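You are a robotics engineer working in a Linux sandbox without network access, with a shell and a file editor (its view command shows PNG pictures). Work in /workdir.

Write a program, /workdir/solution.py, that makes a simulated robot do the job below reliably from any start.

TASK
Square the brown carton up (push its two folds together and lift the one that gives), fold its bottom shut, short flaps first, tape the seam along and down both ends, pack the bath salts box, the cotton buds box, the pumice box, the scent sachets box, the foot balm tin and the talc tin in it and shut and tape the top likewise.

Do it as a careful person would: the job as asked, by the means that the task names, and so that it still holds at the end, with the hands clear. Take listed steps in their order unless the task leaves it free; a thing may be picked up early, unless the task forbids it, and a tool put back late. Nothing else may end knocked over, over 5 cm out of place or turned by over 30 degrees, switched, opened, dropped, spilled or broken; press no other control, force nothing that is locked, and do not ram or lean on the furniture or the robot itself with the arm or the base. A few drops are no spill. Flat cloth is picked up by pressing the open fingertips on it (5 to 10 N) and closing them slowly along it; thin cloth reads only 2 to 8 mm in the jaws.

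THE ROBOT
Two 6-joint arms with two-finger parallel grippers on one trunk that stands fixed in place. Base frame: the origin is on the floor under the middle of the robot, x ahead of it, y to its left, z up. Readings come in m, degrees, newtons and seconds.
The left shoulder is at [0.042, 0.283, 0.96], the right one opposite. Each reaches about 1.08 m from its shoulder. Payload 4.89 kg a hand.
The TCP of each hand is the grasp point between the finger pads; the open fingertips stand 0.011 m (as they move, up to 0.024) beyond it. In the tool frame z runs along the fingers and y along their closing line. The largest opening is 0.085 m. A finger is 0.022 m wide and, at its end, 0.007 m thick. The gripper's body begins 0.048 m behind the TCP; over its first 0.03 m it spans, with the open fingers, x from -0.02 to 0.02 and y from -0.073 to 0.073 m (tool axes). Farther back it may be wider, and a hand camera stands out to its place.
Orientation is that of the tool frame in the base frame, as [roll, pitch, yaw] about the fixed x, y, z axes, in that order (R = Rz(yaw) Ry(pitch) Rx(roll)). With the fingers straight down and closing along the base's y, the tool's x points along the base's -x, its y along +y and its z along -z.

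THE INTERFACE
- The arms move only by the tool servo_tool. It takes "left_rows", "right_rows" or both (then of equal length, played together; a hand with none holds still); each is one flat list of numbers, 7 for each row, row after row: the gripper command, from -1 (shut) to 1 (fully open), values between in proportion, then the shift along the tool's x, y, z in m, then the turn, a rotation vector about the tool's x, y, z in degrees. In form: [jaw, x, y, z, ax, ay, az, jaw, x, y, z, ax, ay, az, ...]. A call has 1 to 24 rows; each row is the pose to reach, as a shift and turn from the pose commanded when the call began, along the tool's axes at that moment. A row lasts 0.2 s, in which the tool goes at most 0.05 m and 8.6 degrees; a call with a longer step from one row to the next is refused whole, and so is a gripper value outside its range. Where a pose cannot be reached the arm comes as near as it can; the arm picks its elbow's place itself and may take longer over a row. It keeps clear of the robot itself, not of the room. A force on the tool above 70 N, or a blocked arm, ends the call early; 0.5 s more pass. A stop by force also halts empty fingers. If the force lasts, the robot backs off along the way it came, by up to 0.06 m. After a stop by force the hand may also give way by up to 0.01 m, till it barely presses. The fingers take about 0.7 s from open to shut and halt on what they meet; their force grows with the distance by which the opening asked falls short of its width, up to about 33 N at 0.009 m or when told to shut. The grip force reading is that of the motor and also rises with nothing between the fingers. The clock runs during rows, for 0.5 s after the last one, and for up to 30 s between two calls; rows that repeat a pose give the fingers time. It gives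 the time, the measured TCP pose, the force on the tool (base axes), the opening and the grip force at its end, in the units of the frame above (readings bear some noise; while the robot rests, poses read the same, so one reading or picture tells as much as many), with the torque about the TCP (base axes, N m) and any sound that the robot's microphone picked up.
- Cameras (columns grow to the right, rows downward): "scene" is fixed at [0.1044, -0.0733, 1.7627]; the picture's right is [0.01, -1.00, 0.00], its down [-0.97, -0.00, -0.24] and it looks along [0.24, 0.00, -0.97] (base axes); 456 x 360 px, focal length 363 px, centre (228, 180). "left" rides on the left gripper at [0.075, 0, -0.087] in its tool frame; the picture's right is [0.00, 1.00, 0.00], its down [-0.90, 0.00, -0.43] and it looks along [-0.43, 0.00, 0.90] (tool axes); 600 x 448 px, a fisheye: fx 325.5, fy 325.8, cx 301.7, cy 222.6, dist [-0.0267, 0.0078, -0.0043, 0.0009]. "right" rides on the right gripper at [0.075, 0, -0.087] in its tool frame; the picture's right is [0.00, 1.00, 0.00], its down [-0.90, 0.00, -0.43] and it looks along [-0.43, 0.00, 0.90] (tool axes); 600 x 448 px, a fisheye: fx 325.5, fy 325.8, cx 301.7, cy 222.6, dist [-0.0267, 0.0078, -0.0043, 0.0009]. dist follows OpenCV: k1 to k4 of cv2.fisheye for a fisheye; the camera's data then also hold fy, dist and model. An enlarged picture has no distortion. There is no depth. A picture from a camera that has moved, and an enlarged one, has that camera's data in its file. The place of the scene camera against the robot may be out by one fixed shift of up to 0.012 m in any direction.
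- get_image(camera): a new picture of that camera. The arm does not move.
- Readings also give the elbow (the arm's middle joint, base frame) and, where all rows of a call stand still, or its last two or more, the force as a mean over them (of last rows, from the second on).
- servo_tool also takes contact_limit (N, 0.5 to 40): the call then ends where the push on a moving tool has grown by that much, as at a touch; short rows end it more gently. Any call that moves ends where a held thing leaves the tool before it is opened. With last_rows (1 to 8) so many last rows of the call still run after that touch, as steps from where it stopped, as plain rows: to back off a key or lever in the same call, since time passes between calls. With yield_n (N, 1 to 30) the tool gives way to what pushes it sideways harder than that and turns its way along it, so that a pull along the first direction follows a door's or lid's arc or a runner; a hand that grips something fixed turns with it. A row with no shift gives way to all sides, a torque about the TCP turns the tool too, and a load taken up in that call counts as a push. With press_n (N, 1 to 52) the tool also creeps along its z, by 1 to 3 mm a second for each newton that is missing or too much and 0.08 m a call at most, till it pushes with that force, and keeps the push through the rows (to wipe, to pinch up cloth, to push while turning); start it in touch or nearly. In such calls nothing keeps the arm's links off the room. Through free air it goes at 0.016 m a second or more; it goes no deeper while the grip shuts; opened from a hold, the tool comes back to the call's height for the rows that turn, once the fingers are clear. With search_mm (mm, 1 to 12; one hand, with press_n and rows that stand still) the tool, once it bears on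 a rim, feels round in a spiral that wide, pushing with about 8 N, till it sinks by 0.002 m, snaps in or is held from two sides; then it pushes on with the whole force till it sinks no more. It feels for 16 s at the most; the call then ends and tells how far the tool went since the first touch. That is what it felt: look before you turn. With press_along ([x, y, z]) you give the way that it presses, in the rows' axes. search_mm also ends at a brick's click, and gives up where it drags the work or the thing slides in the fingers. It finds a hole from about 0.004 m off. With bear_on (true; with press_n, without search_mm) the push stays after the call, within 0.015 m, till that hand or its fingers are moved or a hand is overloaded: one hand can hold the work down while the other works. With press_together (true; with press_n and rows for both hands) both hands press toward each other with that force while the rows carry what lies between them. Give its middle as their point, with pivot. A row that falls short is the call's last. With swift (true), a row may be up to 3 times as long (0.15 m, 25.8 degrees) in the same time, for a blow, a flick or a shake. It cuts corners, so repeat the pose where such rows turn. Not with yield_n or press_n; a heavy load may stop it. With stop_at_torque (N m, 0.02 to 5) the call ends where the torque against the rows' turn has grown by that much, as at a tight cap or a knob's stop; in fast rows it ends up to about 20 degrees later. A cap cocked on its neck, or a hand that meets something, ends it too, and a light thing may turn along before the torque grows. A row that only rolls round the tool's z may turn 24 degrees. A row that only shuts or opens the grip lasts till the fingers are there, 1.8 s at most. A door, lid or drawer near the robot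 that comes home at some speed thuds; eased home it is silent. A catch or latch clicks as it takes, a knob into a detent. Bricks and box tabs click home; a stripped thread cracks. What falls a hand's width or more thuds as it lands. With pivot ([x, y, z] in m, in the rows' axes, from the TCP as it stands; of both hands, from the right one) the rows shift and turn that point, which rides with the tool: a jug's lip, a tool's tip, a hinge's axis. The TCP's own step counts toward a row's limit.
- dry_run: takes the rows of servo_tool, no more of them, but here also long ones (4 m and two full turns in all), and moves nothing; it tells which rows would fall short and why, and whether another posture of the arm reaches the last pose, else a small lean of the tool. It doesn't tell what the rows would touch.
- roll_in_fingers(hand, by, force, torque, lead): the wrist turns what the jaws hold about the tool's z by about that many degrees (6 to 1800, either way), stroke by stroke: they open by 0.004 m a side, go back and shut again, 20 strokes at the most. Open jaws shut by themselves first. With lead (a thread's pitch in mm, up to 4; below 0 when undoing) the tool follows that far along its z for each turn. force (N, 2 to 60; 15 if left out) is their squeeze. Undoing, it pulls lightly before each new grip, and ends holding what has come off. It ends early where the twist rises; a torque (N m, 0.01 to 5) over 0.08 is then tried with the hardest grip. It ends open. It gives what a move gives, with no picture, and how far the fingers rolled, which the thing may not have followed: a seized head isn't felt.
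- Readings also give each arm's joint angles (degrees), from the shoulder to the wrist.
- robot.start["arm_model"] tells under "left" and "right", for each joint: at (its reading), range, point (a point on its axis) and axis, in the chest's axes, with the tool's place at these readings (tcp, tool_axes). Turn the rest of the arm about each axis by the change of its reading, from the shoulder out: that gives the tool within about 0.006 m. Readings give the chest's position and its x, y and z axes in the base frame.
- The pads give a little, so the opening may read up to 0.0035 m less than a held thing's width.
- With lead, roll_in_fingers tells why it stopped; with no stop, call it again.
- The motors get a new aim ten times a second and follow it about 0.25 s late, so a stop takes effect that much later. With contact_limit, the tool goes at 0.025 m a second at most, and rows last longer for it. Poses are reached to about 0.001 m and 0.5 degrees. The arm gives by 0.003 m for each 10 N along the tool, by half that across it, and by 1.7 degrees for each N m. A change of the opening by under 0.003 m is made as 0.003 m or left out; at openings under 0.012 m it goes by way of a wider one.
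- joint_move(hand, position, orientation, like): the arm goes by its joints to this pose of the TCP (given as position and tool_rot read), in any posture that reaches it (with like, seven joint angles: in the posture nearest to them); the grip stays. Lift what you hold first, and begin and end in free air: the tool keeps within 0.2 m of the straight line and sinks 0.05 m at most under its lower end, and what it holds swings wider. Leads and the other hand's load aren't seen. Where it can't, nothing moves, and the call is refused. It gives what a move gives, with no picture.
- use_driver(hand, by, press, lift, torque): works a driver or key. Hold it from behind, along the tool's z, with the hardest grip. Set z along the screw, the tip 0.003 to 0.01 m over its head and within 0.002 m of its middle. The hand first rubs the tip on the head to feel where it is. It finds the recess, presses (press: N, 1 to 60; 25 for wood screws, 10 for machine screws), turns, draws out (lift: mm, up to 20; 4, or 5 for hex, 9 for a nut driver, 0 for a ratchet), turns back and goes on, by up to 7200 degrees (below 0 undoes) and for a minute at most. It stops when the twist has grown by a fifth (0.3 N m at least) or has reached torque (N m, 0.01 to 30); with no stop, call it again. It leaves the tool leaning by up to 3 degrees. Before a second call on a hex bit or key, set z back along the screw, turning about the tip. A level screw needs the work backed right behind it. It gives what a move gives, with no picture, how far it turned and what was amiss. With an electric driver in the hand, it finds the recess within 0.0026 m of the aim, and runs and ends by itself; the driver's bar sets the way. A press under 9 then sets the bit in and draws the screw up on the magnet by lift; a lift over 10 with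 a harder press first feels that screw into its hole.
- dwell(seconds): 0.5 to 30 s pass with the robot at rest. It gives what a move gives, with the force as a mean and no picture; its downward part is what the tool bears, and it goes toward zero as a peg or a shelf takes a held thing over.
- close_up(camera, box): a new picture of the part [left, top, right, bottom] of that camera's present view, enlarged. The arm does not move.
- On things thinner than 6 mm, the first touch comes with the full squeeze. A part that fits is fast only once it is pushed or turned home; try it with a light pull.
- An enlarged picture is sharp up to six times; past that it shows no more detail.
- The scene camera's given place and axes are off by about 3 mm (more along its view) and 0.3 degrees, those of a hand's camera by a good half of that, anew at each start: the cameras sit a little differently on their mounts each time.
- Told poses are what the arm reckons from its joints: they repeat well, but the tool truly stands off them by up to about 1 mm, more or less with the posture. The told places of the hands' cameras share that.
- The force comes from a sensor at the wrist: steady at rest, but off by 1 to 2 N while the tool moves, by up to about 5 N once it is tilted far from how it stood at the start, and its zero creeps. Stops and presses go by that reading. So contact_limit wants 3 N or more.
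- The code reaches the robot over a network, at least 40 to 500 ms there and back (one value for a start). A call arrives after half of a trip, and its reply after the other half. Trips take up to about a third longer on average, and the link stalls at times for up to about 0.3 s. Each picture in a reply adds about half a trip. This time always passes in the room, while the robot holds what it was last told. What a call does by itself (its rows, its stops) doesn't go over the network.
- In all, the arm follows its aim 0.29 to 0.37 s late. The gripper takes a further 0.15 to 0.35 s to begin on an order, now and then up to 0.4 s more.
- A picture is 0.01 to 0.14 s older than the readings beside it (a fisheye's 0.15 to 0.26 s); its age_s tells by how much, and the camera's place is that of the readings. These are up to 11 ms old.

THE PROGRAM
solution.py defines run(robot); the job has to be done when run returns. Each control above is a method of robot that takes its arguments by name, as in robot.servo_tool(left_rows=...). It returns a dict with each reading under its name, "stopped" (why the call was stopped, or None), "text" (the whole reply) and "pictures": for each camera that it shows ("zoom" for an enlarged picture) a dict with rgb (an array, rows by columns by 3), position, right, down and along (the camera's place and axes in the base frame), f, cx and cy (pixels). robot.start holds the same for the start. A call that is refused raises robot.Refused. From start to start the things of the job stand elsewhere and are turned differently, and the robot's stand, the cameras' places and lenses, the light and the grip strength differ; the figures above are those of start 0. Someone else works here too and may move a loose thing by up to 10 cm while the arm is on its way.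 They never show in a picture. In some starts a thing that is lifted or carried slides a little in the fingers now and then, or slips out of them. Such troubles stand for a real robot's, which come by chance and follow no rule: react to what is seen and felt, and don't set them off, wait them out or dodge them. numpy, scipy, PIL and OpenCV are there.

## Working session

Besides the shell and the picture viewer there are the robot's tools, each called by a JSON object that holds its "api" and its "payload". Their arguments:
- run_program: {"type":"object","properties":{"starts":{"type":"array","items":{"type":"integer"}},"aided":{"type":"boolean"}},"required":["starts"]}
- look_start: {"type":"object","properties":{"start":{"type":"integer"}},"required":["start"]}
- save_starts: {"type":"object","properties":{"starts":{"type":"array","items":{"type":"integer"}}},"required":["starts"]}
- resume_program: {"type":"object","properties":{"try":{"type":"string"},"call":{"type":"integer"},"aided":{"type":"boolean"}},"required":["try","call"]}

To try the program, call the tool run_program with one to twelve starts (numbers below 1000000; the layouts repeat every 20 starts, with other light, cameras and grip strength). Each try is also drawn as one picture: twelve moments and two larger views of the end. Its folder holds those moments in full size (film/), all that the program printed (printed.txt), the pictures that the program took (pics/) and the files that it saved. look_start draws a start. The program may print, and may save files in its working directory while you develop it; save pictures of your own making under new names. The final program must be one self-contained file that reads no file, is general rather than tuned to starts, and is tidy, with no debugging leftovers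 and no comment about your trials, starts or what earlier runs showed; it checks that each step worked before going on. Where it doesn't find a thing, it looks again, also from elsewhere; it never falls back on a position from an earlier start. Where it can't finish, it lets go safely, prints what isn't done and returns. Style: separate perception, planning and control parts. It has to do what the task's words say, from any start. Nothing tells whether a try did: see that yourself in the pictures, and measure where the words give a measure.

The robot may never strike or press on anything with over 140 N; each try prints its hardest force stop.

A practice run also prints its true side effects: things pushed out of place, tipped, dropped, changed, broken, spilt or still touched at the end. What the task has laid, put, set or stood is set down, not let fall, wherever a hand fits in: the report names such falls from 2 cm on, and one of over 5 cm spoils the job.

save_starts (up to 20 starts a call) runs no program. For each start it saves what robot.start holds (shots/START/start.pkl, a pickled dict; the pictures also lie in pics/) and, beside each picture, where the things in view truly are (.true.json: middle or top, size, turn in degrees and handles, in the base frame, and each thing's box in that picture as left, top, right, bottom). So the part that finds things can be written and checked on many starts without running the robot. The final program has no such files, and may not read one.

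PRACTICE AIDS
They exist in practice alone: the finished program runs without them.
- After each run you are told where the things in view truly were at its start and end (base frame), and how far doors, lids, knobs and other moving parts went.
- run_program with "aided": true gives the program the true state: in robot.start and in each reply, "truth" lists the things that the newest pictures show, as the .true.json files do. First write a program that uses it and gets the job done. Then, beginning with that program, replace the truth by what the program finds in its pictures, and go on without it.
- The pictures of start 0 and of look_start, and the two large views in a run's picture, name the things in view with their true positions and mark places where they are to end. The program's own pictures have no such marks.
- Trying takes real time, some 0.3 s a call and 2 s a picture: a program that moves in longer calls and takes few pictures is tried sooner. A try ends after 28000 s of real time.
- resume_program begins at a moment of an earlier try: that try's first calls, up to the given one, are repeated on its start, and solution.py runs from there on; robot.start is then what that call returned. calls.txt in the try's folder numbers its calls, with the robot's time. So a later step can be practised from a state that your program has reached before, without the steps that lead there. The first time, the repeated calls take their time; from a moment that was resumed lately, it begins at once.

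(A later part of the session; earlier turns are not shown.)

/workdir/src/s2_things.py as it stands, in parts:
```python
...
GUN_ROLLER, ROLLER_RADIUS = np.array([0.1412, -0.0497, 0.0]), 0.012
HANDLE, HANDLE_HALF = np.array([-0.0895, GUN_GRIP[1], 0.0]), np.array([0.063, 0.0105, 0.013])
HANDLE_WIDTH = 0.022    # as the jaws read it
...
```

```bash
cd /workdir && sed -i 's/np.array(\[0.063, 0.0105, 0.013\])/np.array([0.063, 0.0105, 0.017])/' src/s2_things.py && sed -n 27p src/s2_things.py && cat fk.sh && cat build.py && nproc && (timeout 560 ./fk.sh "0 2 3 4 7 9" "10 14 15 16 18 19" 2>&1 | tail -40)
```

```text
HANDLE, HANDLE_HALF = np.array([-0.0895, GUN_GRIP[1], 0.0]), np.array([0.063, 0.0105, 0.017])
#!/bin/bash
export OMP_NUM_THREADS=1 OPENBLAS_NUM_THREADS=1
timeout 570 python3 tmp/fake.py $1 > tmp/f1.txt 2>&1 &  timeout 570 python3 tmp/fake.py $2 > tmp/f2.txt 2>&1; wait
cat tmp/f1.txt tmp/f2.txt | grep -v "room 2[0-9]\|room 1[0-9]\|^  File\|^    [a-z~^]\| drag \[" | cut -c1-170 | head -${3:-100}
#!/usr/bin/env python3
"""build.py final | build.py [from=RUN:STEP,RUN:STEP] [last=N] [halt=0/1] [extra=file]"""
import sys,glob,base64,pickle,py_compile
src=''.join(open(f).read() for f in sorted(glob.glob('src/s[1-8]_*.py')))
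if sys.argv[1:]!=['final']:
    a=dict(x.split('=') for x in sys.argv[1:]); states=[(0,0,None)]
    for f in a['from'].split(',') if 'from' in a else []:
        run,first=f.split(':'); d,=glob.glob('runs/%03d_*'%int(run)) if '_' not in run else ['runs/'+run]
        raw=open(f'{d}/state{first}.pkl','rb').read(); call=pickle.loads(raw)[-1]
        t=[float(l.split()[1]) for l in open(d+'/calls.txt') if l.split()[0]==str(call)][0]
        states.append((t,int(first),base64.b64encode(raw).decode())); print('resume',d,'call',call)
    src+='\nLAST, HALT, STATES = %s, %s, %r\n'%(a.get('last',99),a.get('halt',0),states)+open('dev/wrap.py').read()
    if 'extra' in a: src+=open(a['extra']).read()
open('solution.py','w').write(src); py_compile.compile('solution.py')
2
start 0
    419   47 pack pumice box ['right'] room 4 lean 24
0 sim 780 s, 259 calls, cpu 55 s; gun lean 0
start 2
2 sim 791 s, 257 calls, cpu 41 s; gun lean 0
start 3
    322   38 carry roll 360 to -30 80 -80 [[-75, 38, 1, 1], [-45, 38, 1, 1]] room 9
3 sim 816 s, 272 calls, cpu 60 s; gun lean 0
start 4
4 sim 828 s, 269 calls, cpu 68 s; gun lean 0
start 7
     85    4 carry roll -180 to -30 -120 -60 [[60, 28, 1, 1], [90, 38, 1, -1]] room 4
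    376   28 carry roll -360 to -30 -80 -60 [[60, 38, 1, 1], [60, 28, 1, 1]] room 8
    551   45 pack cotton buds box ['right'] room 6 lean -24
7 sim 890 s, 294 calls, cpu 67 s; gun lean 14
start 9
    350   47 carry roll 0 to -30 40 -100 [[-45, 48, -1, 1], [-45, 28, 1, 1]] room 5
    570   54 pack bath salts box ['right'] room 3 lean -24
9 sim 861 s, 284 calls, cpu 82 s; gun lean 0
start 10
    657   42 <genexpr> room 9 [124] {'left': -1, 'right': 1}
10 sim 778 s, 254 calls, cpu 44 s; gun lean 0
start 14
14 sim 790 s, 259 calls, cpu 49 s; gun lean 0
start 15
15 sim 790 s, 261 calls, cpu 53 s; gun lean 0
start 16
16 sim 797 s, 263 calls, cpu 66 s; gun lean 0
start 18
18 sim 828 s, 274 calls, cpu 66 s; gun lean 0
start 19
19 sim 779 s, 258 calls, cpu 54 s; gun lean 0
```

```bash
cd /workdir && cat src/s1_geom.py src/s2_things.py
```

```text
"""Square up a flat carton, shut and tape its bottom, pack six goods, shut and tape its top.

Parts: geometry, the things, perception, planning (arm model, hand poses, choices) and control.
Lengths are in metres, angles in degrees, forces in newtons. A pose is a 4 x 4 matrix.
"""
import re
from collections import namedtuple
from contextlib import suppress
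from copy import copy
from functools import lru_cache
from itertools import groupby, product

import cv2
import numpy as np
from scipy.spatial.transform import Rotation

# ======================================================================================
# Geometry
# ======================================================================================

X, Y, Z = np.eye(3)
HANDS = ("left", "right")
OTHER = dict(zip(HANDS, HANDS[::-1]))


def unit(v):
    return v / np.linalg.norm(v, axis=-1, keepdims=True)


def sin(degrees):
    return np.sin(np.radians(degrees))


def cos(degrees):
    return np.cos(np.radians(degrees))


def pose(position=(0, 0, 0), axes=np.eye(3)):
    result = np.zeros(np.shape(axes)[:-2] + (4, 4))
    result[..., :3, :3], result[..., :3, 3], result[..., 3, 3] = axes, position, 1
    return result


def turned(axis, degrees):
    return pose(axes=Rotation.from_rotvec(np.radians(degrees) * axis).as_matrix())


def placed(x, y, z, yaw):
    return pose((x, y, z)) @ turned(Z, yaw)


def yaw_of(frame):
    return np.degrees(np.arctan2(frame[1, 0], frame[0, 0]))


def apply(frame, points):
    return np.asarray(points) @ np.swapaxes(frame[..., :3, :3], -1, -2) + frame[..., None, :3, 3]


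def difference(start, end):
    """Shift and rotation vector that lead from one pose to another, in the axes of the first."""
    step = np.linalg.inv(start) @ end
    return step[..., :3, 3], Rotation.from_matrix(step[..., :3, :3]).as_rotvec(degrees=True)


def blend(start, end, share):
    shift, spin = difference(start, end)
    return start @ pose(shift * share, Rotation.from_rotvec(spin * share, degrees=True).as_matrix())


def apart(first, second):
    """Distance and angle between two poses."""
    return tuple(np.linalg.norm(part, axis=-1) for part in difference(first, second))


def outline(faces, count=10):
    """Points along the edges of some four-sided faces."""
    shares = np.linspace(0.02, 0.98, count)[:, None]
    return faces[:, :, None] * (1 - shares) + np.roll(faces, -1, 1)[:, :, None] * shares


def surface(faces):
    """Points all over some faces, as balls of no size."""
    edges = outline(faces, 7)
    points = np.linspace(edges[:, 0], edges[:, 2, ::-1], 5).reshape(-1, 3)
    return np.insert(points, 3, 0, -1)


def stages(*marks):
    """Rows that run evenly through marks, each given as (number of rows to get there, values...)."""
    rows = [np.array(marks[0][1:], float)]
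    for count, *values in marks[1:]:
        rows += list(np.linspace(rows[-1], values, count + 1)[1:])
    return rows


# ======================================================================================
# The things
# ======================================================================================

Box = namedtuple("Box", "frame half")
Colour = namedtuple("Colour", "hue depth glossy strict", defaults=(True, 1.5))    # depth: the saturation that counts in full
BROWN, RED, DARK = Colour(36, 0.19, False, 1.0), Colour(0, 0.3, False, 2.0), Colour(None, 0, False)

# The packing board. Its frame has x away from the robot.
TABLE_Z, BOARD_Z = 0.740, 0.748
BOARD_HALF = np.array([0.17, 0.43])

# The carton, measured between its creases. Flat, its frame has the fold that gives at +x.
HALF_LENGTH, HALF_WIDTH, HALF_HEIGHT = 0.11, 0.075, 0.051
FLAP, CARD = 0.076, 0.003
SHORT_DROP = 0.004      # the short flaps hinge this much nearer to the middle than the long ones
SPRING_BACK = 0.57      # a crease keeps this share of its greatest bend
FLAT_HALF = np.array([HALF_LENGTH + HALF_WIDTH, HALF_HEIGHT + FLAP])

# The tape gun lies on its side. Its frame has x from the handle to the head and z up.
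GUN_LEVEL = 0.029       # of that frame over the board
GUN_GRIP = np.array([-0.042, -0.0165, 0.0])
GUN_ROLL = np.array([0.036, 0.011, 0.0])
GUN_HUB = GUN_ROLL + 0.026 * Z                 # the red top of the roll
GUN_RIM = np.array([0.036, 0.0645, -0.025])     # the roll's lower edge, on the side away from the roller
GUN_ROLLER, ROLLER_RADIUS = np.array([0.1412, -0.0497, 0.0]), 0.012
HANDLE, HANDLE_HALF = np.array([-0.0895, GUN_GRIP[1], 0.0]), np.array([0.063, 0.0105, 0.017])
HANDLE_WIDTH = 0.022    # as the jaws read it

# The goods, in the order of packing. Their frames lie in the middle of their bases, with x along
# their lengths. A hand fits into the carton only along its centre line, so they go there in three stacks.
Good = namedtuple("Good", "size round colour stack")
GOODS = {
    "bath salts box": Good(np.array([0.078, 0.050, 0.036]), False, Colour(277, 0.11), 0),
    "cotton buds box": Good(np.array([0.072, 0.046, 0.032]), False, Colour(176, 0.14), 1),
    "pumice box": Good(np.array([0.070, 0.044, 0.028]), False, Colour(33, 0.22), 0),
    "scent sachets box": Good(np.array([0.064, 0.048, 0.030]), False, Colour(352, 0.09), 1),
    "foot balm tin": Good(np.array([0.050, 0.050, 0.030]), True, Colour(118, 0.15), 2),
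    "talc tin": Good(np.array([0.044, 0.044, 0.038]), True, Colour(213, 0.15), 2),
}
LID = 0.009     # of a tin, only this much is coloured


class Carton(namedtuple("Carton", "x y yaw skew roll top bottom")):
    """The opened carton: its place, how far it is out of square, and how it is rolled about the seam.

    roll is 0 when upright; top and bottom tell how far the short and the long flaps are folded in.
    """

    def height(self):
        """Height of its middle over the board."""
        if self.roll % 180:
            return CARD + HALF_WIDTH * cos(self.skew)
        under = self.top if self.roll % 360 else self.bottom
        return HALF_HEIGHT + max(CARD, FLAP * cos(under[1]) - 0.001)

    def frame(self):
        """An upright frame at its middle, with x along the seam toward the right hand's end."""
        return placed(self.x, self.y, BOARD_Z + self.height(), self.yaw)

    def mouth(self):
        """The same frame, raised to the creases of the upper long flaps."""
        return self.frame() @ pose(HALF_HEIGHT * Z)

    def upper(self):
        return self.bottom if self.roll % 360 else self.top

    def folded(self, short, long):
        return self._replace(**{"bottom" if self.roll % 360 else "top": (short, long)})

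    def faces(self):
        across = turned(Z, self.skew)[:3, 1]
        ends, sides = (HALF_LENGTH + 0.002) * X, (HALF_WIDTH + 0.002) * across
        faces = []
        for kind, middle, half, out in ((0, ends, sides, np.cross(across, Z)), (1, sides, ends, Y)):
            height = HALF_HEIGHT + 0.002 - (0 if kind else SHORT_DROP)
            for side in (1, -1):
                bottom, top = ([side * middle + up * height, side * middle + up * (height + FLAP * cos(flaps[kind]))
                                - side * out * FLAP * sin(flaps[kind])] for up, flaps in ((-Z, self.bottom), (Z, self.top)))
                faces += [(a - half, a + half, b + half, b - half) for a, b in (bottom, top, (bottom[0], top[0]))]
        return apply(self.frame() @ turned(X, self.roll), faces)

    def box(self):
        return bounds(self.frame(), self.faces())


def bounds(frame, faces):
    """The least box along the axes of a frame that holds some faces."""
    points = apply(np.linalg.inv(frame), faces.reshape(-1, 3))
    return Box(frame @ pose((points.max(0) + points.min(0)) / 2), np.ptp(points, axis=0) / 2)


def prism(middle, half, height, sides=4):
    """The faces of an upright block, or with more sides of a drum, that stands on middle."""
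    angles = (np.arange(sides) + 0.5) * 360 / sides
    ring = np.column_stack([cos(angles) * half[0], sin(angles) * half[1], 0 * angles]) / cos(180 / sides)
    following, up = np.roll(ring, 1, 0), height * Z
    return middle + np.concatenate([np.stack([ring, following, following + up, ring + up], 1),
                                    np.stack([ring, following, 0 * ring, 0 * ring], 1) + up])


# The rigid things: the faces by which each is seen, their colour, blocks that hold all of it, and the
# poses over the board in which it can come to rest, the proper one first.
Rigid = namedtuple("Rigid", "faces colour blocks rests")
FLAT, GUN = "flat carton", "tape gun"
BOARD_FACES = prism(0 * Z, BOARD_HALF, 0.0)
FLAT_FACES = prism(0 * Z, FLAT_HALF, 3 * CARD)
HANDLE_FACES = prism(HANDLE - HANDLE_HALF[2] * Z, HANDLE_HALF, 2 * HANDLE_HALF[2])
GUN_RED_FACES = np.concatenate([HANDLE_FACES, prism(GUN_HUB, (0.037, 0.037), 0.0, 14)])
GUN_BLOCKS = [prism(np.array([x, y, -GUN_LEVEL]), half, 2 * GUN_LEVEL) for x, y, *half in
              ((-0.088, -0.0165, 0.066, 0.013), (0.033, 0.011, 0.057, 0.054), (0.122, -0.026, 0.032, 0.037))]
GUN_RESTS = [pose(height * Z) @ turned(Y, pitch) @ turned(X, roll)      # on its side; on the roll, handle up or down
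             for height, pitch, roll in ((GUN_LEVEL, 0, 0), (0.087, 48.6, -90), (0.0485, -20.5, -90), (0.044, -25, -90))]


def rigid_good(good):
    def faces(depth):
        return prism((good.size[2] - depth) * Z, good.size / 2, depth, 14 if good.round else 4)

    rests = [pose(), pose(good.size[1] / 2 * Z) @ turned(X, 90), pose(good.size[0] / 2 * Z) @ turned(Y, 90)]
    return Rigid(faces(LID if good.round else good.size[2]), good.colour, [faces(good.size[2])], rests[:3 - good.round])


RIGID = {FLAT: Rigid(FLAT_FACES, BROWN, [FLAT_FACES], [pose()]), GUN: Rigid(GUN_RED_FACES, RED, GUN_BLOCKS, GUN_RESTS),
         **{name: rigid_good(good) for name, good in GOODS.items()}}


def upright(frame):
    return frame[2, 2] > 0.9


def rigid_faces(name, frame):
    """Of a gun that stands on edge, only the handle shows from all sides."""
    return HANDLE_FACES if name == GUN and not upright(frame) else RIGID[name].faces


def rigid_boxes(name, frame):
    return [bounds(frame, apply(frame, block)) for block in RIGID[name].blocks]
```

```bash
cd /workdir && cat src/s3_see.py
```

```text
# ======================================================================================
# Perception
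# ======================================================================================

CHROMA = np.array([[1, 0], [-0.5, 0.866], [-0.5, -0.866]], np.float32)
COARSE, FINE = np.array([0.04, 0.025, 0.012]), np.array([0.012, 0.006, 0.004, 0.004])    # how far edges are sought, round by round
Found = namedtuple("Found", "thing support merit")    # support: the share of its outline that the pictures bear out
SURE, CERTAIN = 0.62, 0.78      # support from which a thing counts as found where it is sought, and where not


class View:
    """A picture with its camera. What the arms hide in it reads as NaN."""

    def __init__(self, picture, balls=np.zeros((0, 4)), board=None):
        self.origin = np.array(picture["position"], float)
        self.axes = Rotation.from_matrix(np.column_stack([picture[axis] for axis in ("right", "down", "along")])).as_matrix()
        self.focal = np.array([picture["f"], picture.get("fy", picture["f"])])
        self.centre = np.array([picture["cx"], picture["cy"]]) - 0.5
        self.warp = picture["dist"] if picture.get("model") == "fisheye" else None
        self.rgb = cv2.GaussianBlur(np.float32(picture["rgb"]), (0, 0), 0.7)
        self.tint, self.grey, self.cache = np.zeros(2, np.float32), 130.0, {}
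        hidden = np.uint8(self.rgb.max(-1) < 12) | self.cover(self.rims(balls))
        self.rgb[cv2.dilate(hidden, np.ones((5, 5), np.uint8)) > 0] = np.nan
        if board is not None:
            self.balance(board)

    def project(self, points):
        local = (points - self.origin) @ self.axes
        if self.warp is None:
            return self.centre + self.focal * local[..., :2] / np.maximum(local[..., 2:], 0.01)
        aside = np.linalg.norm(local[..., :2], axis=-1, keepdims=True) + 1e-9
        angle = np.minimum(np.arctan2(aside, local[..., 2:]), 1.9)
        angle = angle * (1 + sum(k * angle ** (2 * power + 2) for power, k in enumerate(self.warp)))
        return self.centre + self.focal * angle * local[..., :2] / aside

    def rims(self, balls):
        """The outlines of those balls that lie before the camera, as rings of directions."""
        away = balls[:, :3] - self.origin
        distance = np.linalg.norm(away, axis=-1)
        before = (distance > balls[:, 3] + 0.01) & (away @ self.axes[:, 2] > 0.1 * distance)
        ahead, spread = unit(away[before])[:, None], (balls[:, 3] / distance)[before, None, None]
        first, angles = unit(np.cross(ahead, (0.3, 0.9, 0.1))), np.arange(0, 360, 30)[:, None]
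        ring = first * cos(angles) + np.cross(ahead, first) * sin(angles)
        return self.origin + ahead * np.sqrt(1 - spread ** 2) + ring * spread

    def cover(self, polygons):
        mask = np.zeros(self.rgb.shape[:2], np.uint8)
        for polygon in np.int32(np.clip(self.project(polygons), -3000, 3000) * 16):
            cv2.fillPoly(mask, [polygon], 1, shift=4)
        return mask

    def without(self, faces):
        """A copy that leaves out the parts of the picture that show some known faces."""
        view = copy(self)
        hidden = cv2.dilate(self.cover(outline(faces).reshape(len(faces), -1, 3)), np.ones((7, 7), np.uint8))
        view.rgb, view.cache = np.where(hidden[..., None], np.float32(np.nan), self.rgb), {}
        return view

    def balance(self, board):
        """Take the grey board as the measure of the light's colour and strength."""
        colours = self.colours(apply(board, grid(BOARD_HALF - 0.01, 0.015))).reshape(-1, 3)
        colours = colours[np.linalg.norm(np.nan_to_num(chroma(colours), nan=1), axis=-1) < 0.08]
        if len(colours) > 30:
            self.tint, self.grey = np.median(chroma(colours), 0), np.median(colours)
            self.cache.clear()

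    def colours(self, points):
        return sample(self.rgb, self.project(points))

    def likeness(self, colour):
        """An image of how much each pixel is of a colour, from 0 to 1; gloss may turn it white."""
        if colour not in self.cache:
            if colour.hue is None:
                value = 1.6 - self.rgb.mean(-1) / 140
            else:
                along, off = np.moveaxis((chroma(self.rgb) - self.tint) @ np.float32(turned(Z, colour.hue)[:2, :2]), -1, 0)
                value = (along - np.abs(off) * colour.strict) / colour.depth
            if colour.glossy:
                value = np.maximum(value, 0) + np.clip((self.rgb.min(-1) - self.grey - 25) / max(215 - self.grey, 40), 0, 1)
            self.cache[colour] = np.float32(np.clip(value, 0, 1))
        return self.cache[colour]

    def edges(self, points, colour, reach):
        """Seek the thing's edge across the outline of a model, given as points round each face.

        Gives which points were used, their normals in metres for each pixel, and the gaps (NaN: no edge).
        """
        pixels = self.project(points)
        normals = unit(np.gradient(pixels, axis=2)[..., ::-1] * (1, -1) + 1e-9).reshape(-1, 2)
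        pixels, mask = pixels.reshape(-1, 2), np.float32(self.cover(points.reshape(len(points), -1, 3)))
        sides = sample(mask, pixels - 2.5 * normals) - sample(mask, pixels + 2.5 * normals)
        image = self.likeness(colour)
        used = np.flatnonzero((np.abs(np.nan_to_num(sides)) > 0.9) & np.isfinite(sample(image, pixels)))
        if not len(used):
            return used, np.zeros((0, 2)), np.zeros(0)
        normals = normals[used] * np.sign(sides[used])[:, None]
        scale = np.linalg.norm(points.reshape(-1, 3)[used] - self.origin, axis=-1)[:, None] / self.focal[0]
        shares = np.linspace(-1, 1, 41)
        places = pixels[used, None] + (shares * reach / scale)[..., None] * normals[:, None]
        width = (np.maximum(1.5, reach / scale / 20) * normals)[:, None]
        drops = np.max([np.nan_to_num(sample(each, places - width) - sample(each, places + width))
                        for each in (image, self.likeness(colour._replace(glossy=False)))], 0)
        best = np.argmax(drops * (1 - 0.4 * np.abs(shares)), -1)
        strong = drops[np.arange(len(used)), best] > 0.2
        return used, normals * scale, np.where(strong, shares[best] * reach, np.nan)


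def chroma(rgb):
    return rgb @ CHROMA / (rgb.sum(-1, keepdims=True) + 12)


def sample(image, pixels):
    places = np.float32(pixels).reshape(-1, pixels.shape[-2], 2)
    values = cv2.remap(image, places, None, cv2.INTER_LINEAR, borderValue=(np.nan,) * 3)
    return values.reshape(pixels.shape[:-1] + image.shape[2:])


def grid(half, step):
    """Points on a level rectangle round the origin."""
    xs, ys = np.meshgrid(np.arange(-half[0], half[0] + 1e-6, step), np.arange(-half[1], half[1] + 1e-6, step), indexing="ij")
    return np.stack([xs, ys, 0 * xs], -1)


def fit(views, faces_at, values, colour, reaches):
    """Move a model onto the edges in some pictures. Its values are x, y and any number of angles."""
    values = np.array(values, float)
    steps = np.diag([0.001, 0.001] + [0.5] * (len(values) - 2))
    for reach in reaches:
        points = outline(faces_at(values))
        nudged = np.array([outline(faces_at(values + step)).reshape(-1, 3) for step in steps])
        lengths = np.linalg.norm(np.gradient(points, axis=2), axis=-1).ravel()
        parts = []
        for view in views:
            used, normals, gaps = view.edges(points, colour, reach)
            motion = view.project(nudged[:, used]) - view.project(points.reshape(-1, 3)[used])
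            parts.append(np.column_stack([lengths[used], gaps, (motion * normals).sum(-1).T]))
        parts = np.concatenate(parts)
        in_view, parts = parts[:, 0].sum(), parts[np.isfinite(parts[:, 1])]
        weights, gaps, slopes = parts[:, 0], parts[:, 1], parts[:, 2:]
        change, left = np.zeros(len(values)), 0 * gaps
        for _ in range(4):
            weighted = slopes * (weights / (1 + (4 * left / reach) ** 2))[:, None]
            change = np.linalg.solve(weighted.T @ slopes + 2e-9 * np.eye(len(values)), weighted.T @ gaps)
            left = gaps - slopes @ change
        values += change @ steps
    met = weights[np.abs(left) < 0.0018 + 0.3 * reach].sum()
    return Found(values, met / (in_view + 0.03), met - (in_view - met) / 2)


def best_fit(views, faces_at, starts, colour):
    """Fit roughly from each of the starts, then finely from the best of them."""
    if len(starts) > 1:
        reaches = np.minimum(COARSE, np.linalg.norm(np.ptp(faces_at(starts[0]), axis=(0, 1))) / 6)
        rough = sorted((fit(views, faces_at, start, colour, reaches) for start in starts), key=lambda found: -found.merit)
        starts = [found.thing for found in rough[:4]]
    return max((fit(views, faces_at, start, colour, FINE) for start in starts), key=lambda found: found.merit)


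def find_rigid(views, faces, colour, frames):
    """Find a rigid thing, beginning at some likely frames in which it rests alike."""
    rest = np.linalg.inv(placed(*frames[0][:2, 3], 0, yaw_of(frames[0]))) @ frames[0]

    def frame_at(values):
        return placed(values[0], values[1], 0, values[2]) @ rest

    starts = [(*frame[:2, 3], yaw_of(frame @ np.linalg.inv(rest))) for frame in frames]
    found = best_fit(views, lambda values: apply(frame_at(values), faces), starts, colour)
    return found._replace(thing=frame_at(found.thing))


def densest(views, colour, area, half, size, count=1):
    """The places in a level area where the pictures show most of a colour over a patch of some size."""
    points = apply(area, grid(half, size / 12))
    seen = np.array([sample(view.likeness(colour._replace(glossy=False)), view.project(points)) for view in views])
    steepness = np.isfinite(seen) * np.array([unit(view.origin - points)[..., 2] ** 4 for view in views])
    share = np.nansum(seen * steepness, 0) / (steepness.sum(0) + 0.1)
    share, places = cv2.blur(np.float32(share), (12, 12), borderType=cv2.BORDER_CONSTANT), []
    for _ in range(count):
        places.append(points[np.unravel_index(np.argmax(share), share.shape)])
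        share[np.linalg.norm(points - places[-1], axis=-1) < size / 2] = 0
    return places


def around(frame, alongs=(0,), acrosses=(0,), yaws=(0,)):
    return [frame @ placed(x, y, 0, yaw) for x, y, yaw in product(alongs, acrosses, yaws)]


def search_flat(views, area, half):
    """The flat carton in a level area, not yet knowing which fold gives."""
    place, = densest(views, BROWN, area, half, 0.22)
    return find_rigid(views, FLAT_FACES, BROWN, around(pose(place), (-0.04, 0.04), (-0.04, 0.04), range(0, 180, 30)))


def giving_fold_ahead(views, flat):
    """Turn the flat carton's frame so that the slots between the upper flaps lie at its +x."""
    def darkness(x):
        points = [[(x + shift, side * y, 3 * CARD) for y in np.linspace(0.062, 0.118, 12)]
                  for shift in np.linspace(-0.012, 0.012, 25) for side in (1, -1)]
        lines = np.array([np.nan_to_num(view.colours(apply(flat, points)).mean(-1), nan=np.inf) for view in views])
        lines = np.median(lines, -1).reshape(len(views), -1, 2)
        usual = np.median(lines, 1)
        return np.sum(1 - lines.min(1)[np.isfinite(usual)] / usual[np.isfinite(usual)])

    slot = HALF_LENGTH - HALF_WIDTH
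    return flat if darkness(slot) >= darkness(-slot) else flat @ turned(Z, 180)


def find_board(views, flat):
    """The dark board under the flat carton."""
    guess = flat @ turned(Z, 90 if flat[0, 1] > 0 else -90)
    return find_rigid(views, BOARD_FACES, DARK, around(guess, (-0.05, 0, 0.05), np.arange(-0.18, 0.19, 0.06), (-12, 0, 12)))


def search_resting(views, board, name, rest):
    """The gun or a good in one of its resting poses, on the board or on the table just beside it."""
    faces, colour = rigid_faces(name, rest), RIGID[name].colour
    if name == GUN:
        marks, yaws = [(HANDLE, 0.04, 3)] + [(GUN_ROLL + 0.026 * Z, 0.055, 1)] * int(upright(rest)), range(0, 360, 20)
    else:
        marks = [(GOODS[name].size[2] * Z, GOODS[name].size[1], 4)]
        yaws = range(0, 180 if upright(rest) else 360, 180 if upright(rest) and GOODS[name].round else 30)
    frames = []
    for point, size, count in marks:
        mark = apply(rest, [point])[0]
        places = densest(views, colour, board @ pose((0.025, 0, mark[2])), BOARD_HALF + (0.09 if name == GUN else 0.04), size, count)
        frames += [placed(*place, yaw) @ pose(-mark) @ rest for place in places for yaw in yaws]
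    found = find_rigid(views, faces, colour, frames)
    if (np.abs(np.linalg.inv(board) @ found.thing)[:2, 3] < BOARD_HALF + 0.012).all():
        return found
    return find_rigid(views, faces, colour, [pose((TABLE_Z - BOARD_Z) * Z) @ found.thing])


def search(views, board, name, fallen=False):
    """A rigid thing, wherever it lies; with fallen, in any of its resting poses."""
    if name == FLAT:
        return search_flat(views, board, BOARD_HALF)
    found = search_resting(views, board, name, RIGID[name].rests[0])
    others = [search_resting(views, board, name, rest) for rest in RIGID[name].rests[1:] if fallen and found.support < CERTAIN]
    return max([found] + others, key=lambda each: each.merit * (1.15 if each is found else 1))


class Gauge:
    """Tells from the left hand's pictures of its handle how the held gun has slid since the first of them."""

    PLACES = np.array([-0.045, -0.06, -0.075, -0.09])      # where the handle's width is read, from the grip
    TOP = GUN_GRIP + 0.013 * Z     # below the rounding of its edges

    def __init__(self, view, gun):
        self.gun = np.linalg.inv(pose(view.origin, view.axes)) @ gun
        self.first = self.readings(view, 0.025, 0.02)

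    def colours(self, view, points):
        return np.moveaxis(view.colours(apply(pose(view.origin, view.axes) @ self.gun, self.TOP + points)), -1, 0)

    def border(self, view, start, across, steps, inside, weights=1.0):
        lines = start + steps[:, None] * across + np.linspace(-0.007, 0.007, 15)[:, None, None] * np.cross(Z, across)
        signal = inside(*self.colours(view, lines))
        drop = np.maximum(np.nan_to_num(signal[:, :-16] - signal[:, 16:]), 0).mean(0) * weights
        return np.average(steps[8:-8], weights=np.maximum(drop, 1e-3) ** 6)

    def readings(self, view, likely, spread):
        """Where the handle seems to end, and how near to the camera it seems at some places."""
        along, across = np.arange(0.008, 0.04, 0.00005), np.arange(0.006, 0.016, 0.00005)
        end = self.border(view, 0 * X, X, along, lambda r, g, b: 0.8 * np.log(b + 6) - np.log(g + 6),
                          1 / (1 + ((along[8:-8] - likely) / spread) ** 2))
        widths = [sum(self.border(view, x * X, side, across, lambda r, g, b: np.maximum(r - 1.15 * g, 0)) for side in (Y, -Y))
                  for x in self.PLACES]
        return np.append(end, np.log(widths) * (np.linalg.inv(self.gun)[2, 3] - 0.008))

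    def slide(self, view):
        """The likeliest slide and turn of the gun between the pads."""
        red, green, _ = self.colours(view, np.arange(-0.02, -0.09, -0.001)[:, None] * X + np.outer((-0.005, 0, 0.005), Y)[:, None])
        gone = 0.001 * (red < 1.3 * green + 3).all(0).sum()
        if gone > 0.008:
            return pose((0.02 + gone) * X)
        change = self.readings(view, self.first[0], 0.007) - self.first
        effects = np.vstack([(1, 1.3, 0.03), np.column_stack([0 * self.PLACES, 1 + 0 * self.PLACES, self.PLACES]), np.eye(3)])
        spreads = np.array([0.001] + [0.002] * len(self.PLACES) + [0.0015, 0.0015, 0.08])
        along, rise, slope = np.linalg.lstsq(effects / spreads[:, None], np.append(change, (0, 0, 0)) / spreads, rcond=None)[0]
        return pose(GUN_GRIP + (along, 0, rise)) @ turned(Y, -np.degrees(slope)) @ pose(-GUN_GRIP)


def tape_seen(views, carton):
    """The shares of the seam and of the upper parts of both end walls whose colour shows tape."""
    def shows(view, point, normal):
        line = apply(carton.mouth(), point + np.outer((-0.01, -0.006, 0.006, 0.01, -0.05, -0.045, 0.045, 0.05), Y))
        middle, sides = np.median(chroma(view.colours(line)).reshape(2, 4, 2), 1)
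        return unit(view.origin - line[0]) @ carton.mouth()[:3, :3] @ normal > 0.25 and np.linalg.norm(middle - sides) > 0.03

    parts = [(np.linspace((-0.1, 0, CARD), (0.1, 0, CARD), 11), Z)]
    parts += [(end * (HALF_LENGTH + CARD) - np.outer(np.linspace(0.01, 0.04, 6), Z), end) for end in (X, -X)]
    return [np.mean([any(shows(view, point, normal) for view in views) for point in points]) for points, normal in parts]


def find_carton(views, carton, wide=False):
    """The opened carton near where it is thought to be; its skew is sought while no flap holds it."""
    count = 3 if any(carton.top + carton.bottom) else 4

    def carton_at(values):
        return Carton(*values, *carton[count:])

    shifts = product((-0.1, -0.05, 0, 0.05, 0.1), (-0.1, -0.05, 0, 0.05, 0.1), (-15, 15)) if wide else [(0, 0, 0)] * 2
    starts = [np.add(carton[:count], (*shift, 0)[:count]) for shift in shifts]
    found = best_fit(views, lambda values: carton_at(values).faces(), starts, BROWN)
    return found._replace(thing=carton_at(found.thing))
```

```bash
cd /workdir && cat dev/wrap.py && ls runs | tail -14 && ./build.py && cp -r src tmp/src_v8
```

```text
# ---- development wrapper
import pickle, base64, sys, time, traceback, json
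np.set_printoptions(precision=1, suppress=True, linewidth=200)
_log = open("log.txt", "w")
_job = None
def log(*a):
    _log.write("%d %.0f " % (Spy.calls, Spy.time) + " ".join(str(x) for x in a) + "\n"); _log.flush()
def mm(v): return np.round(np.asarray(v) * 1e3, 1)
class Spy:
    calls, time, truth, last = 0, 0, {}, None
    def __init__(s, robot): s.robot, s.start, s.Refused = robot, robot.start, robot.Refused
    def __getattr__(s, name):
        def call(**kw):
            r = getattr(s.robot, name)(**kw); Spy.calls += 1; Spy.time = r.get("time_s", Spy.time); Spy.last = r
            for t in r.get("truth") or []: Spy.truth[t["name"]] = dict(t, call=Spy.calls)
            for l in r["text"].split("\n"):
                if not l.startswith(("left_", "right_", "time_s", "chest", "left joints", "right joints", "stops so far", "taken", "hardest press", "heard: rip")) or "snap" in l: log("  MSG", l[:230])
            return r
        return call
def caller():
    return "/".join(f.name for f in traceback.extract_stack()[:-2] if f.name not in ("_run_module_as_main", "_run_code", "run", "attempt", "<lambda>", "<module>", "_attempt", "_w", "<genexpr>"))[-45:]
_play = Rig.play
def play(self, rows, step=ROW_SHIFT, rest=0, touch=None):
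    try: return _play(self, rows, step, rest, touch)
    finally:
        c = caller()
        if "follow" not in c:
            log(c, *["%s z%.0f e%.1f F%s T%s o%.1f g%.0f" % (h[0], self.tool(h)[2, 3] * 1e3, apart(self.tool(h), self.aim[h].tool)[0] * 1e3, self.force(h), np.round(np.array(self.reading[h + "_wrist_torque"]) * 10, 1), self.opening(h) * 1e3, self.reading[h + "_grasp_force"]) for h in HANDS if any(h in r for r in rows)])
Rig.play = play
_bear = Rig.bear
def bear(self, h, force):
    _bear(self, h, force); log(caller(), "bear z%.0f F%s T%s" % (self.tool(h)[2, 3] * 1e3, self.force(h), np.round(np.array(self.reading[h + "_wrist_torque"]) * 10, 1)))
Rig.bear = bear
_follow = Rig.follow
def follow(self, path, openings):
    ok = _follow(self, path, openings)
    cross = [h for i, h in enumerate(HANDS) if path[:, i, 4].min() * path[:, i, 4].max() < 0]
    if not ok: log("  joints", np.array([self.joints(h) for h in HANDS]).ravel())
    if cross or not ok: log("  route", "ok" if ok else "OFF", "crossing", cross, np.array([self.joints(h) for h in HANDS]).ravel() - path[-1].ravel())
    return ok
Rig.follow = follow
_view = Rig.picture
def view(self, camera):
    v = _view(self, camera); sc = _job.scene; board = sc.board
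    pickle.dump(dict(picture=Spy.last["pictures"][camera], balls=np.concatenate([self.arm(h).balls[0] for h in HANDS]), board=board, truth=Spy.last.get("truth"), who=caller(),
                     carton=tuple(sc.carton) if sc.carton else None, frames=dict(sc.frames), packed=list(_job.packed)), open("v%04d.pkl" % Spy.calls, "wb"))
    return v
Rig.picture = view
def true_carton():
    T = {k: v for k, v in Spy.truth.items() if v["call"] >= Spy.calls - 1}; g = lambda n: np.array(T["brown carton" + n]["centre"]) if "brown carton" + n in T else None
    s = ""
    for a, b in ((" left wall", " right wall"), ("", " back wall")):
        if g(a) is not None and g(b) is not None: d = g(a) - g(b); s += " c%s dir %.1f" % (mm((g(a) + g(b)) / 2), np.degrees(np.arctan2(d[1], d[0])))
    return s + " " + " ".join("%s=%.0f" % ("".join({"back": "k", "bottom": "B"}.get(w, w[0]) for w in k.split()[2:]), v["now"]) for k, v in sorted(T.items()) if "now" in v and k.startswith("brown"))
def described(name, frame):
    t = Spy.truth.get("red tape gun" if name == GUN else name)
    s = "%s %s %.1f" % (name, mm(frame[:2, 3]), yaw_of(frame))
    return s + (" err %s %.1f" % (mm(frame[:2, 3] - t["centre"][:2]), (yaw_of(frame) - t["yaw"] + 90) % 180 - 90) if t else "")
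def spy_on(name, say):
    inner = globals()[name]
    def _w(*a, **k):
        t0 = time.process_time(); r = inner(*a, **k); s = say(r, *a)
        if s: log(name, s, "(%.1fs)" % (time.process_time() - t0))
        return r
    globals()[name] = _w
spy_on("find_carton", lambda r, v, c, *a: "sup %.2f merit %.2f %s yaw %.1f skew %.1f roll %d %s %s moved %s | %s" % (r.support, r.merit, mm(r.thing[:2]), r.thing.yaw, r.thing.skew, c.roll, np.int32(c.top), np.int32(c.bottom), mm(np.subtract(r.thing[:2], c[:2])), true_carton()))
spy_on("search", lambda r, v, b, n, *a: "sup %.2f merit %.2f up %.2f %s" % (r.support, r.merit, r.thing[2, 2], described(n, r.thing)))
spy_on("plan_carry", lambda r, *a: "None" if not r[1] else "%.0f %s %.0f roll %d %s" % (r[0] * 1e3, mm(r[1][:2]), r[1].yaw, r[1].roll, np.int32(list(r[2].values())).tolist()))
spy_on("plan_packing", lambda r, n, *a: "take_good" in caller() and "%s %s room %.0f lean %.0f" % (n, list(r[0].bends), r[2] * 1e3, np.degrees(np.arcsin(-r[0].style.tool[0, 2]))))
_slide = Gauge.slide
def slide(self, view):
    r = _slide(self, view); t = Spy.truth.get("red tape gun"); s = ""
    if t and t["call"] >= Spy.calls - 1:
        c, h = apply(np.linalg.inv(_job.rig.tool("left") @ _job.gun_grip), [t["centre"], t["handles"][0]]); s = "true du %.1f dw %.1f" % (c[0] * 1e3, 1e3 * (c[2] + (c[2] - h[2]) * 1.5))
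    a, b = apply(r, [GUN_GRIP, GUN_ROLLER]) - [GUN_GRIP, GUN_ROLLER]
    log("gauge du %.1f dw %.1f %s" % (a[0] * 1e3, b[2] * 1e3, s))
    return r
Gauge.slide = slide
spy_on("tape_seen", lambda r, *a: str(np.round(r, 2).tolist()))
_near = Scene.near
def near(self, name, views):
    r = _near(self, name, views)
    if "review" not in caller(): log("near sup %.2f" % r.support, described(name, r.thing))
    return r
Scene.near = near
_review = Scene.review
def review(self, views):
    old = dict(self.frames); _review(self, views)
    for n, f in self.frames.items():
        if f is not old[n]: log("REVIEW moved by", mm(f[:2, 3] - old[n][:2, 3]), described(n, f))
Scene.review = review
_clear = Job.get_clear
def get_clear(self):
    log("SETBACK", traceback.format_exc().splitlines()[-1], [f.name for f in traceback.extract_tb(sys.exc_info()[2])][1:])
    if HALT: raise SystemExit
    _clear(self)
Job.get_clear = get_clear
_attempt = Job.attempt
def attempt(self, step, n=[-1]):
    n[0] += 1; sc = self.scene
    _, FIRST, STATE = min(STATES, key=lambda s: abs(s[0] - self.rig.robot.start["time_s"]))
    if n[0] < FIRST: return None
    if n[0] == FIRST and STATE:
        sc.board, sc.frames, c, _, g, self.packed, Spy.calls = pickle.loads(base64.b64decode(STATE))
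        sc.camera_error = g[1] * np.ones(3) * (np.ndim(g[1]) > 0)
        sc.carton = Carton(*c) if c else None; sc.places = dict(sc.frames)
        self.gun_grip = g[0]; self.homes = g[2] if isinstance(g[2], dict) else {} if g[2] is None else {GUN: g[2]}
        if len(g) > 3: sc.places = g[3]
        if sc.carton: sc.locate_carton()
    if self.gun_grip is not None: pickle.dump((sc.board, sc.frames, tuple(sc.carton) if sc.carton else None, None, (self.gun_grip, sc.camera_error, self.homes, sc.places), self.packed, Spy.calls), open("state%d.pkl" % n[0], "wb"))
    log("=== STEP", n[0])
    if n[0] > LAST: raise SystemExit
    return _attempt(self, step)
Job.attempt = attempt
def run(robot):
    global _job
    _job = Job(Spy(robot))
    try: _job.run()
    except SystemExit: log("halted")
    except Exception: log(traceback.format_exc()); raise
048_start13
048_start14
048_start15
048_start17
048_start18
048_start19
048_start23
048_start27
048_start41
048_start9
049_start1
049_start16
049_start4
049_start8
```

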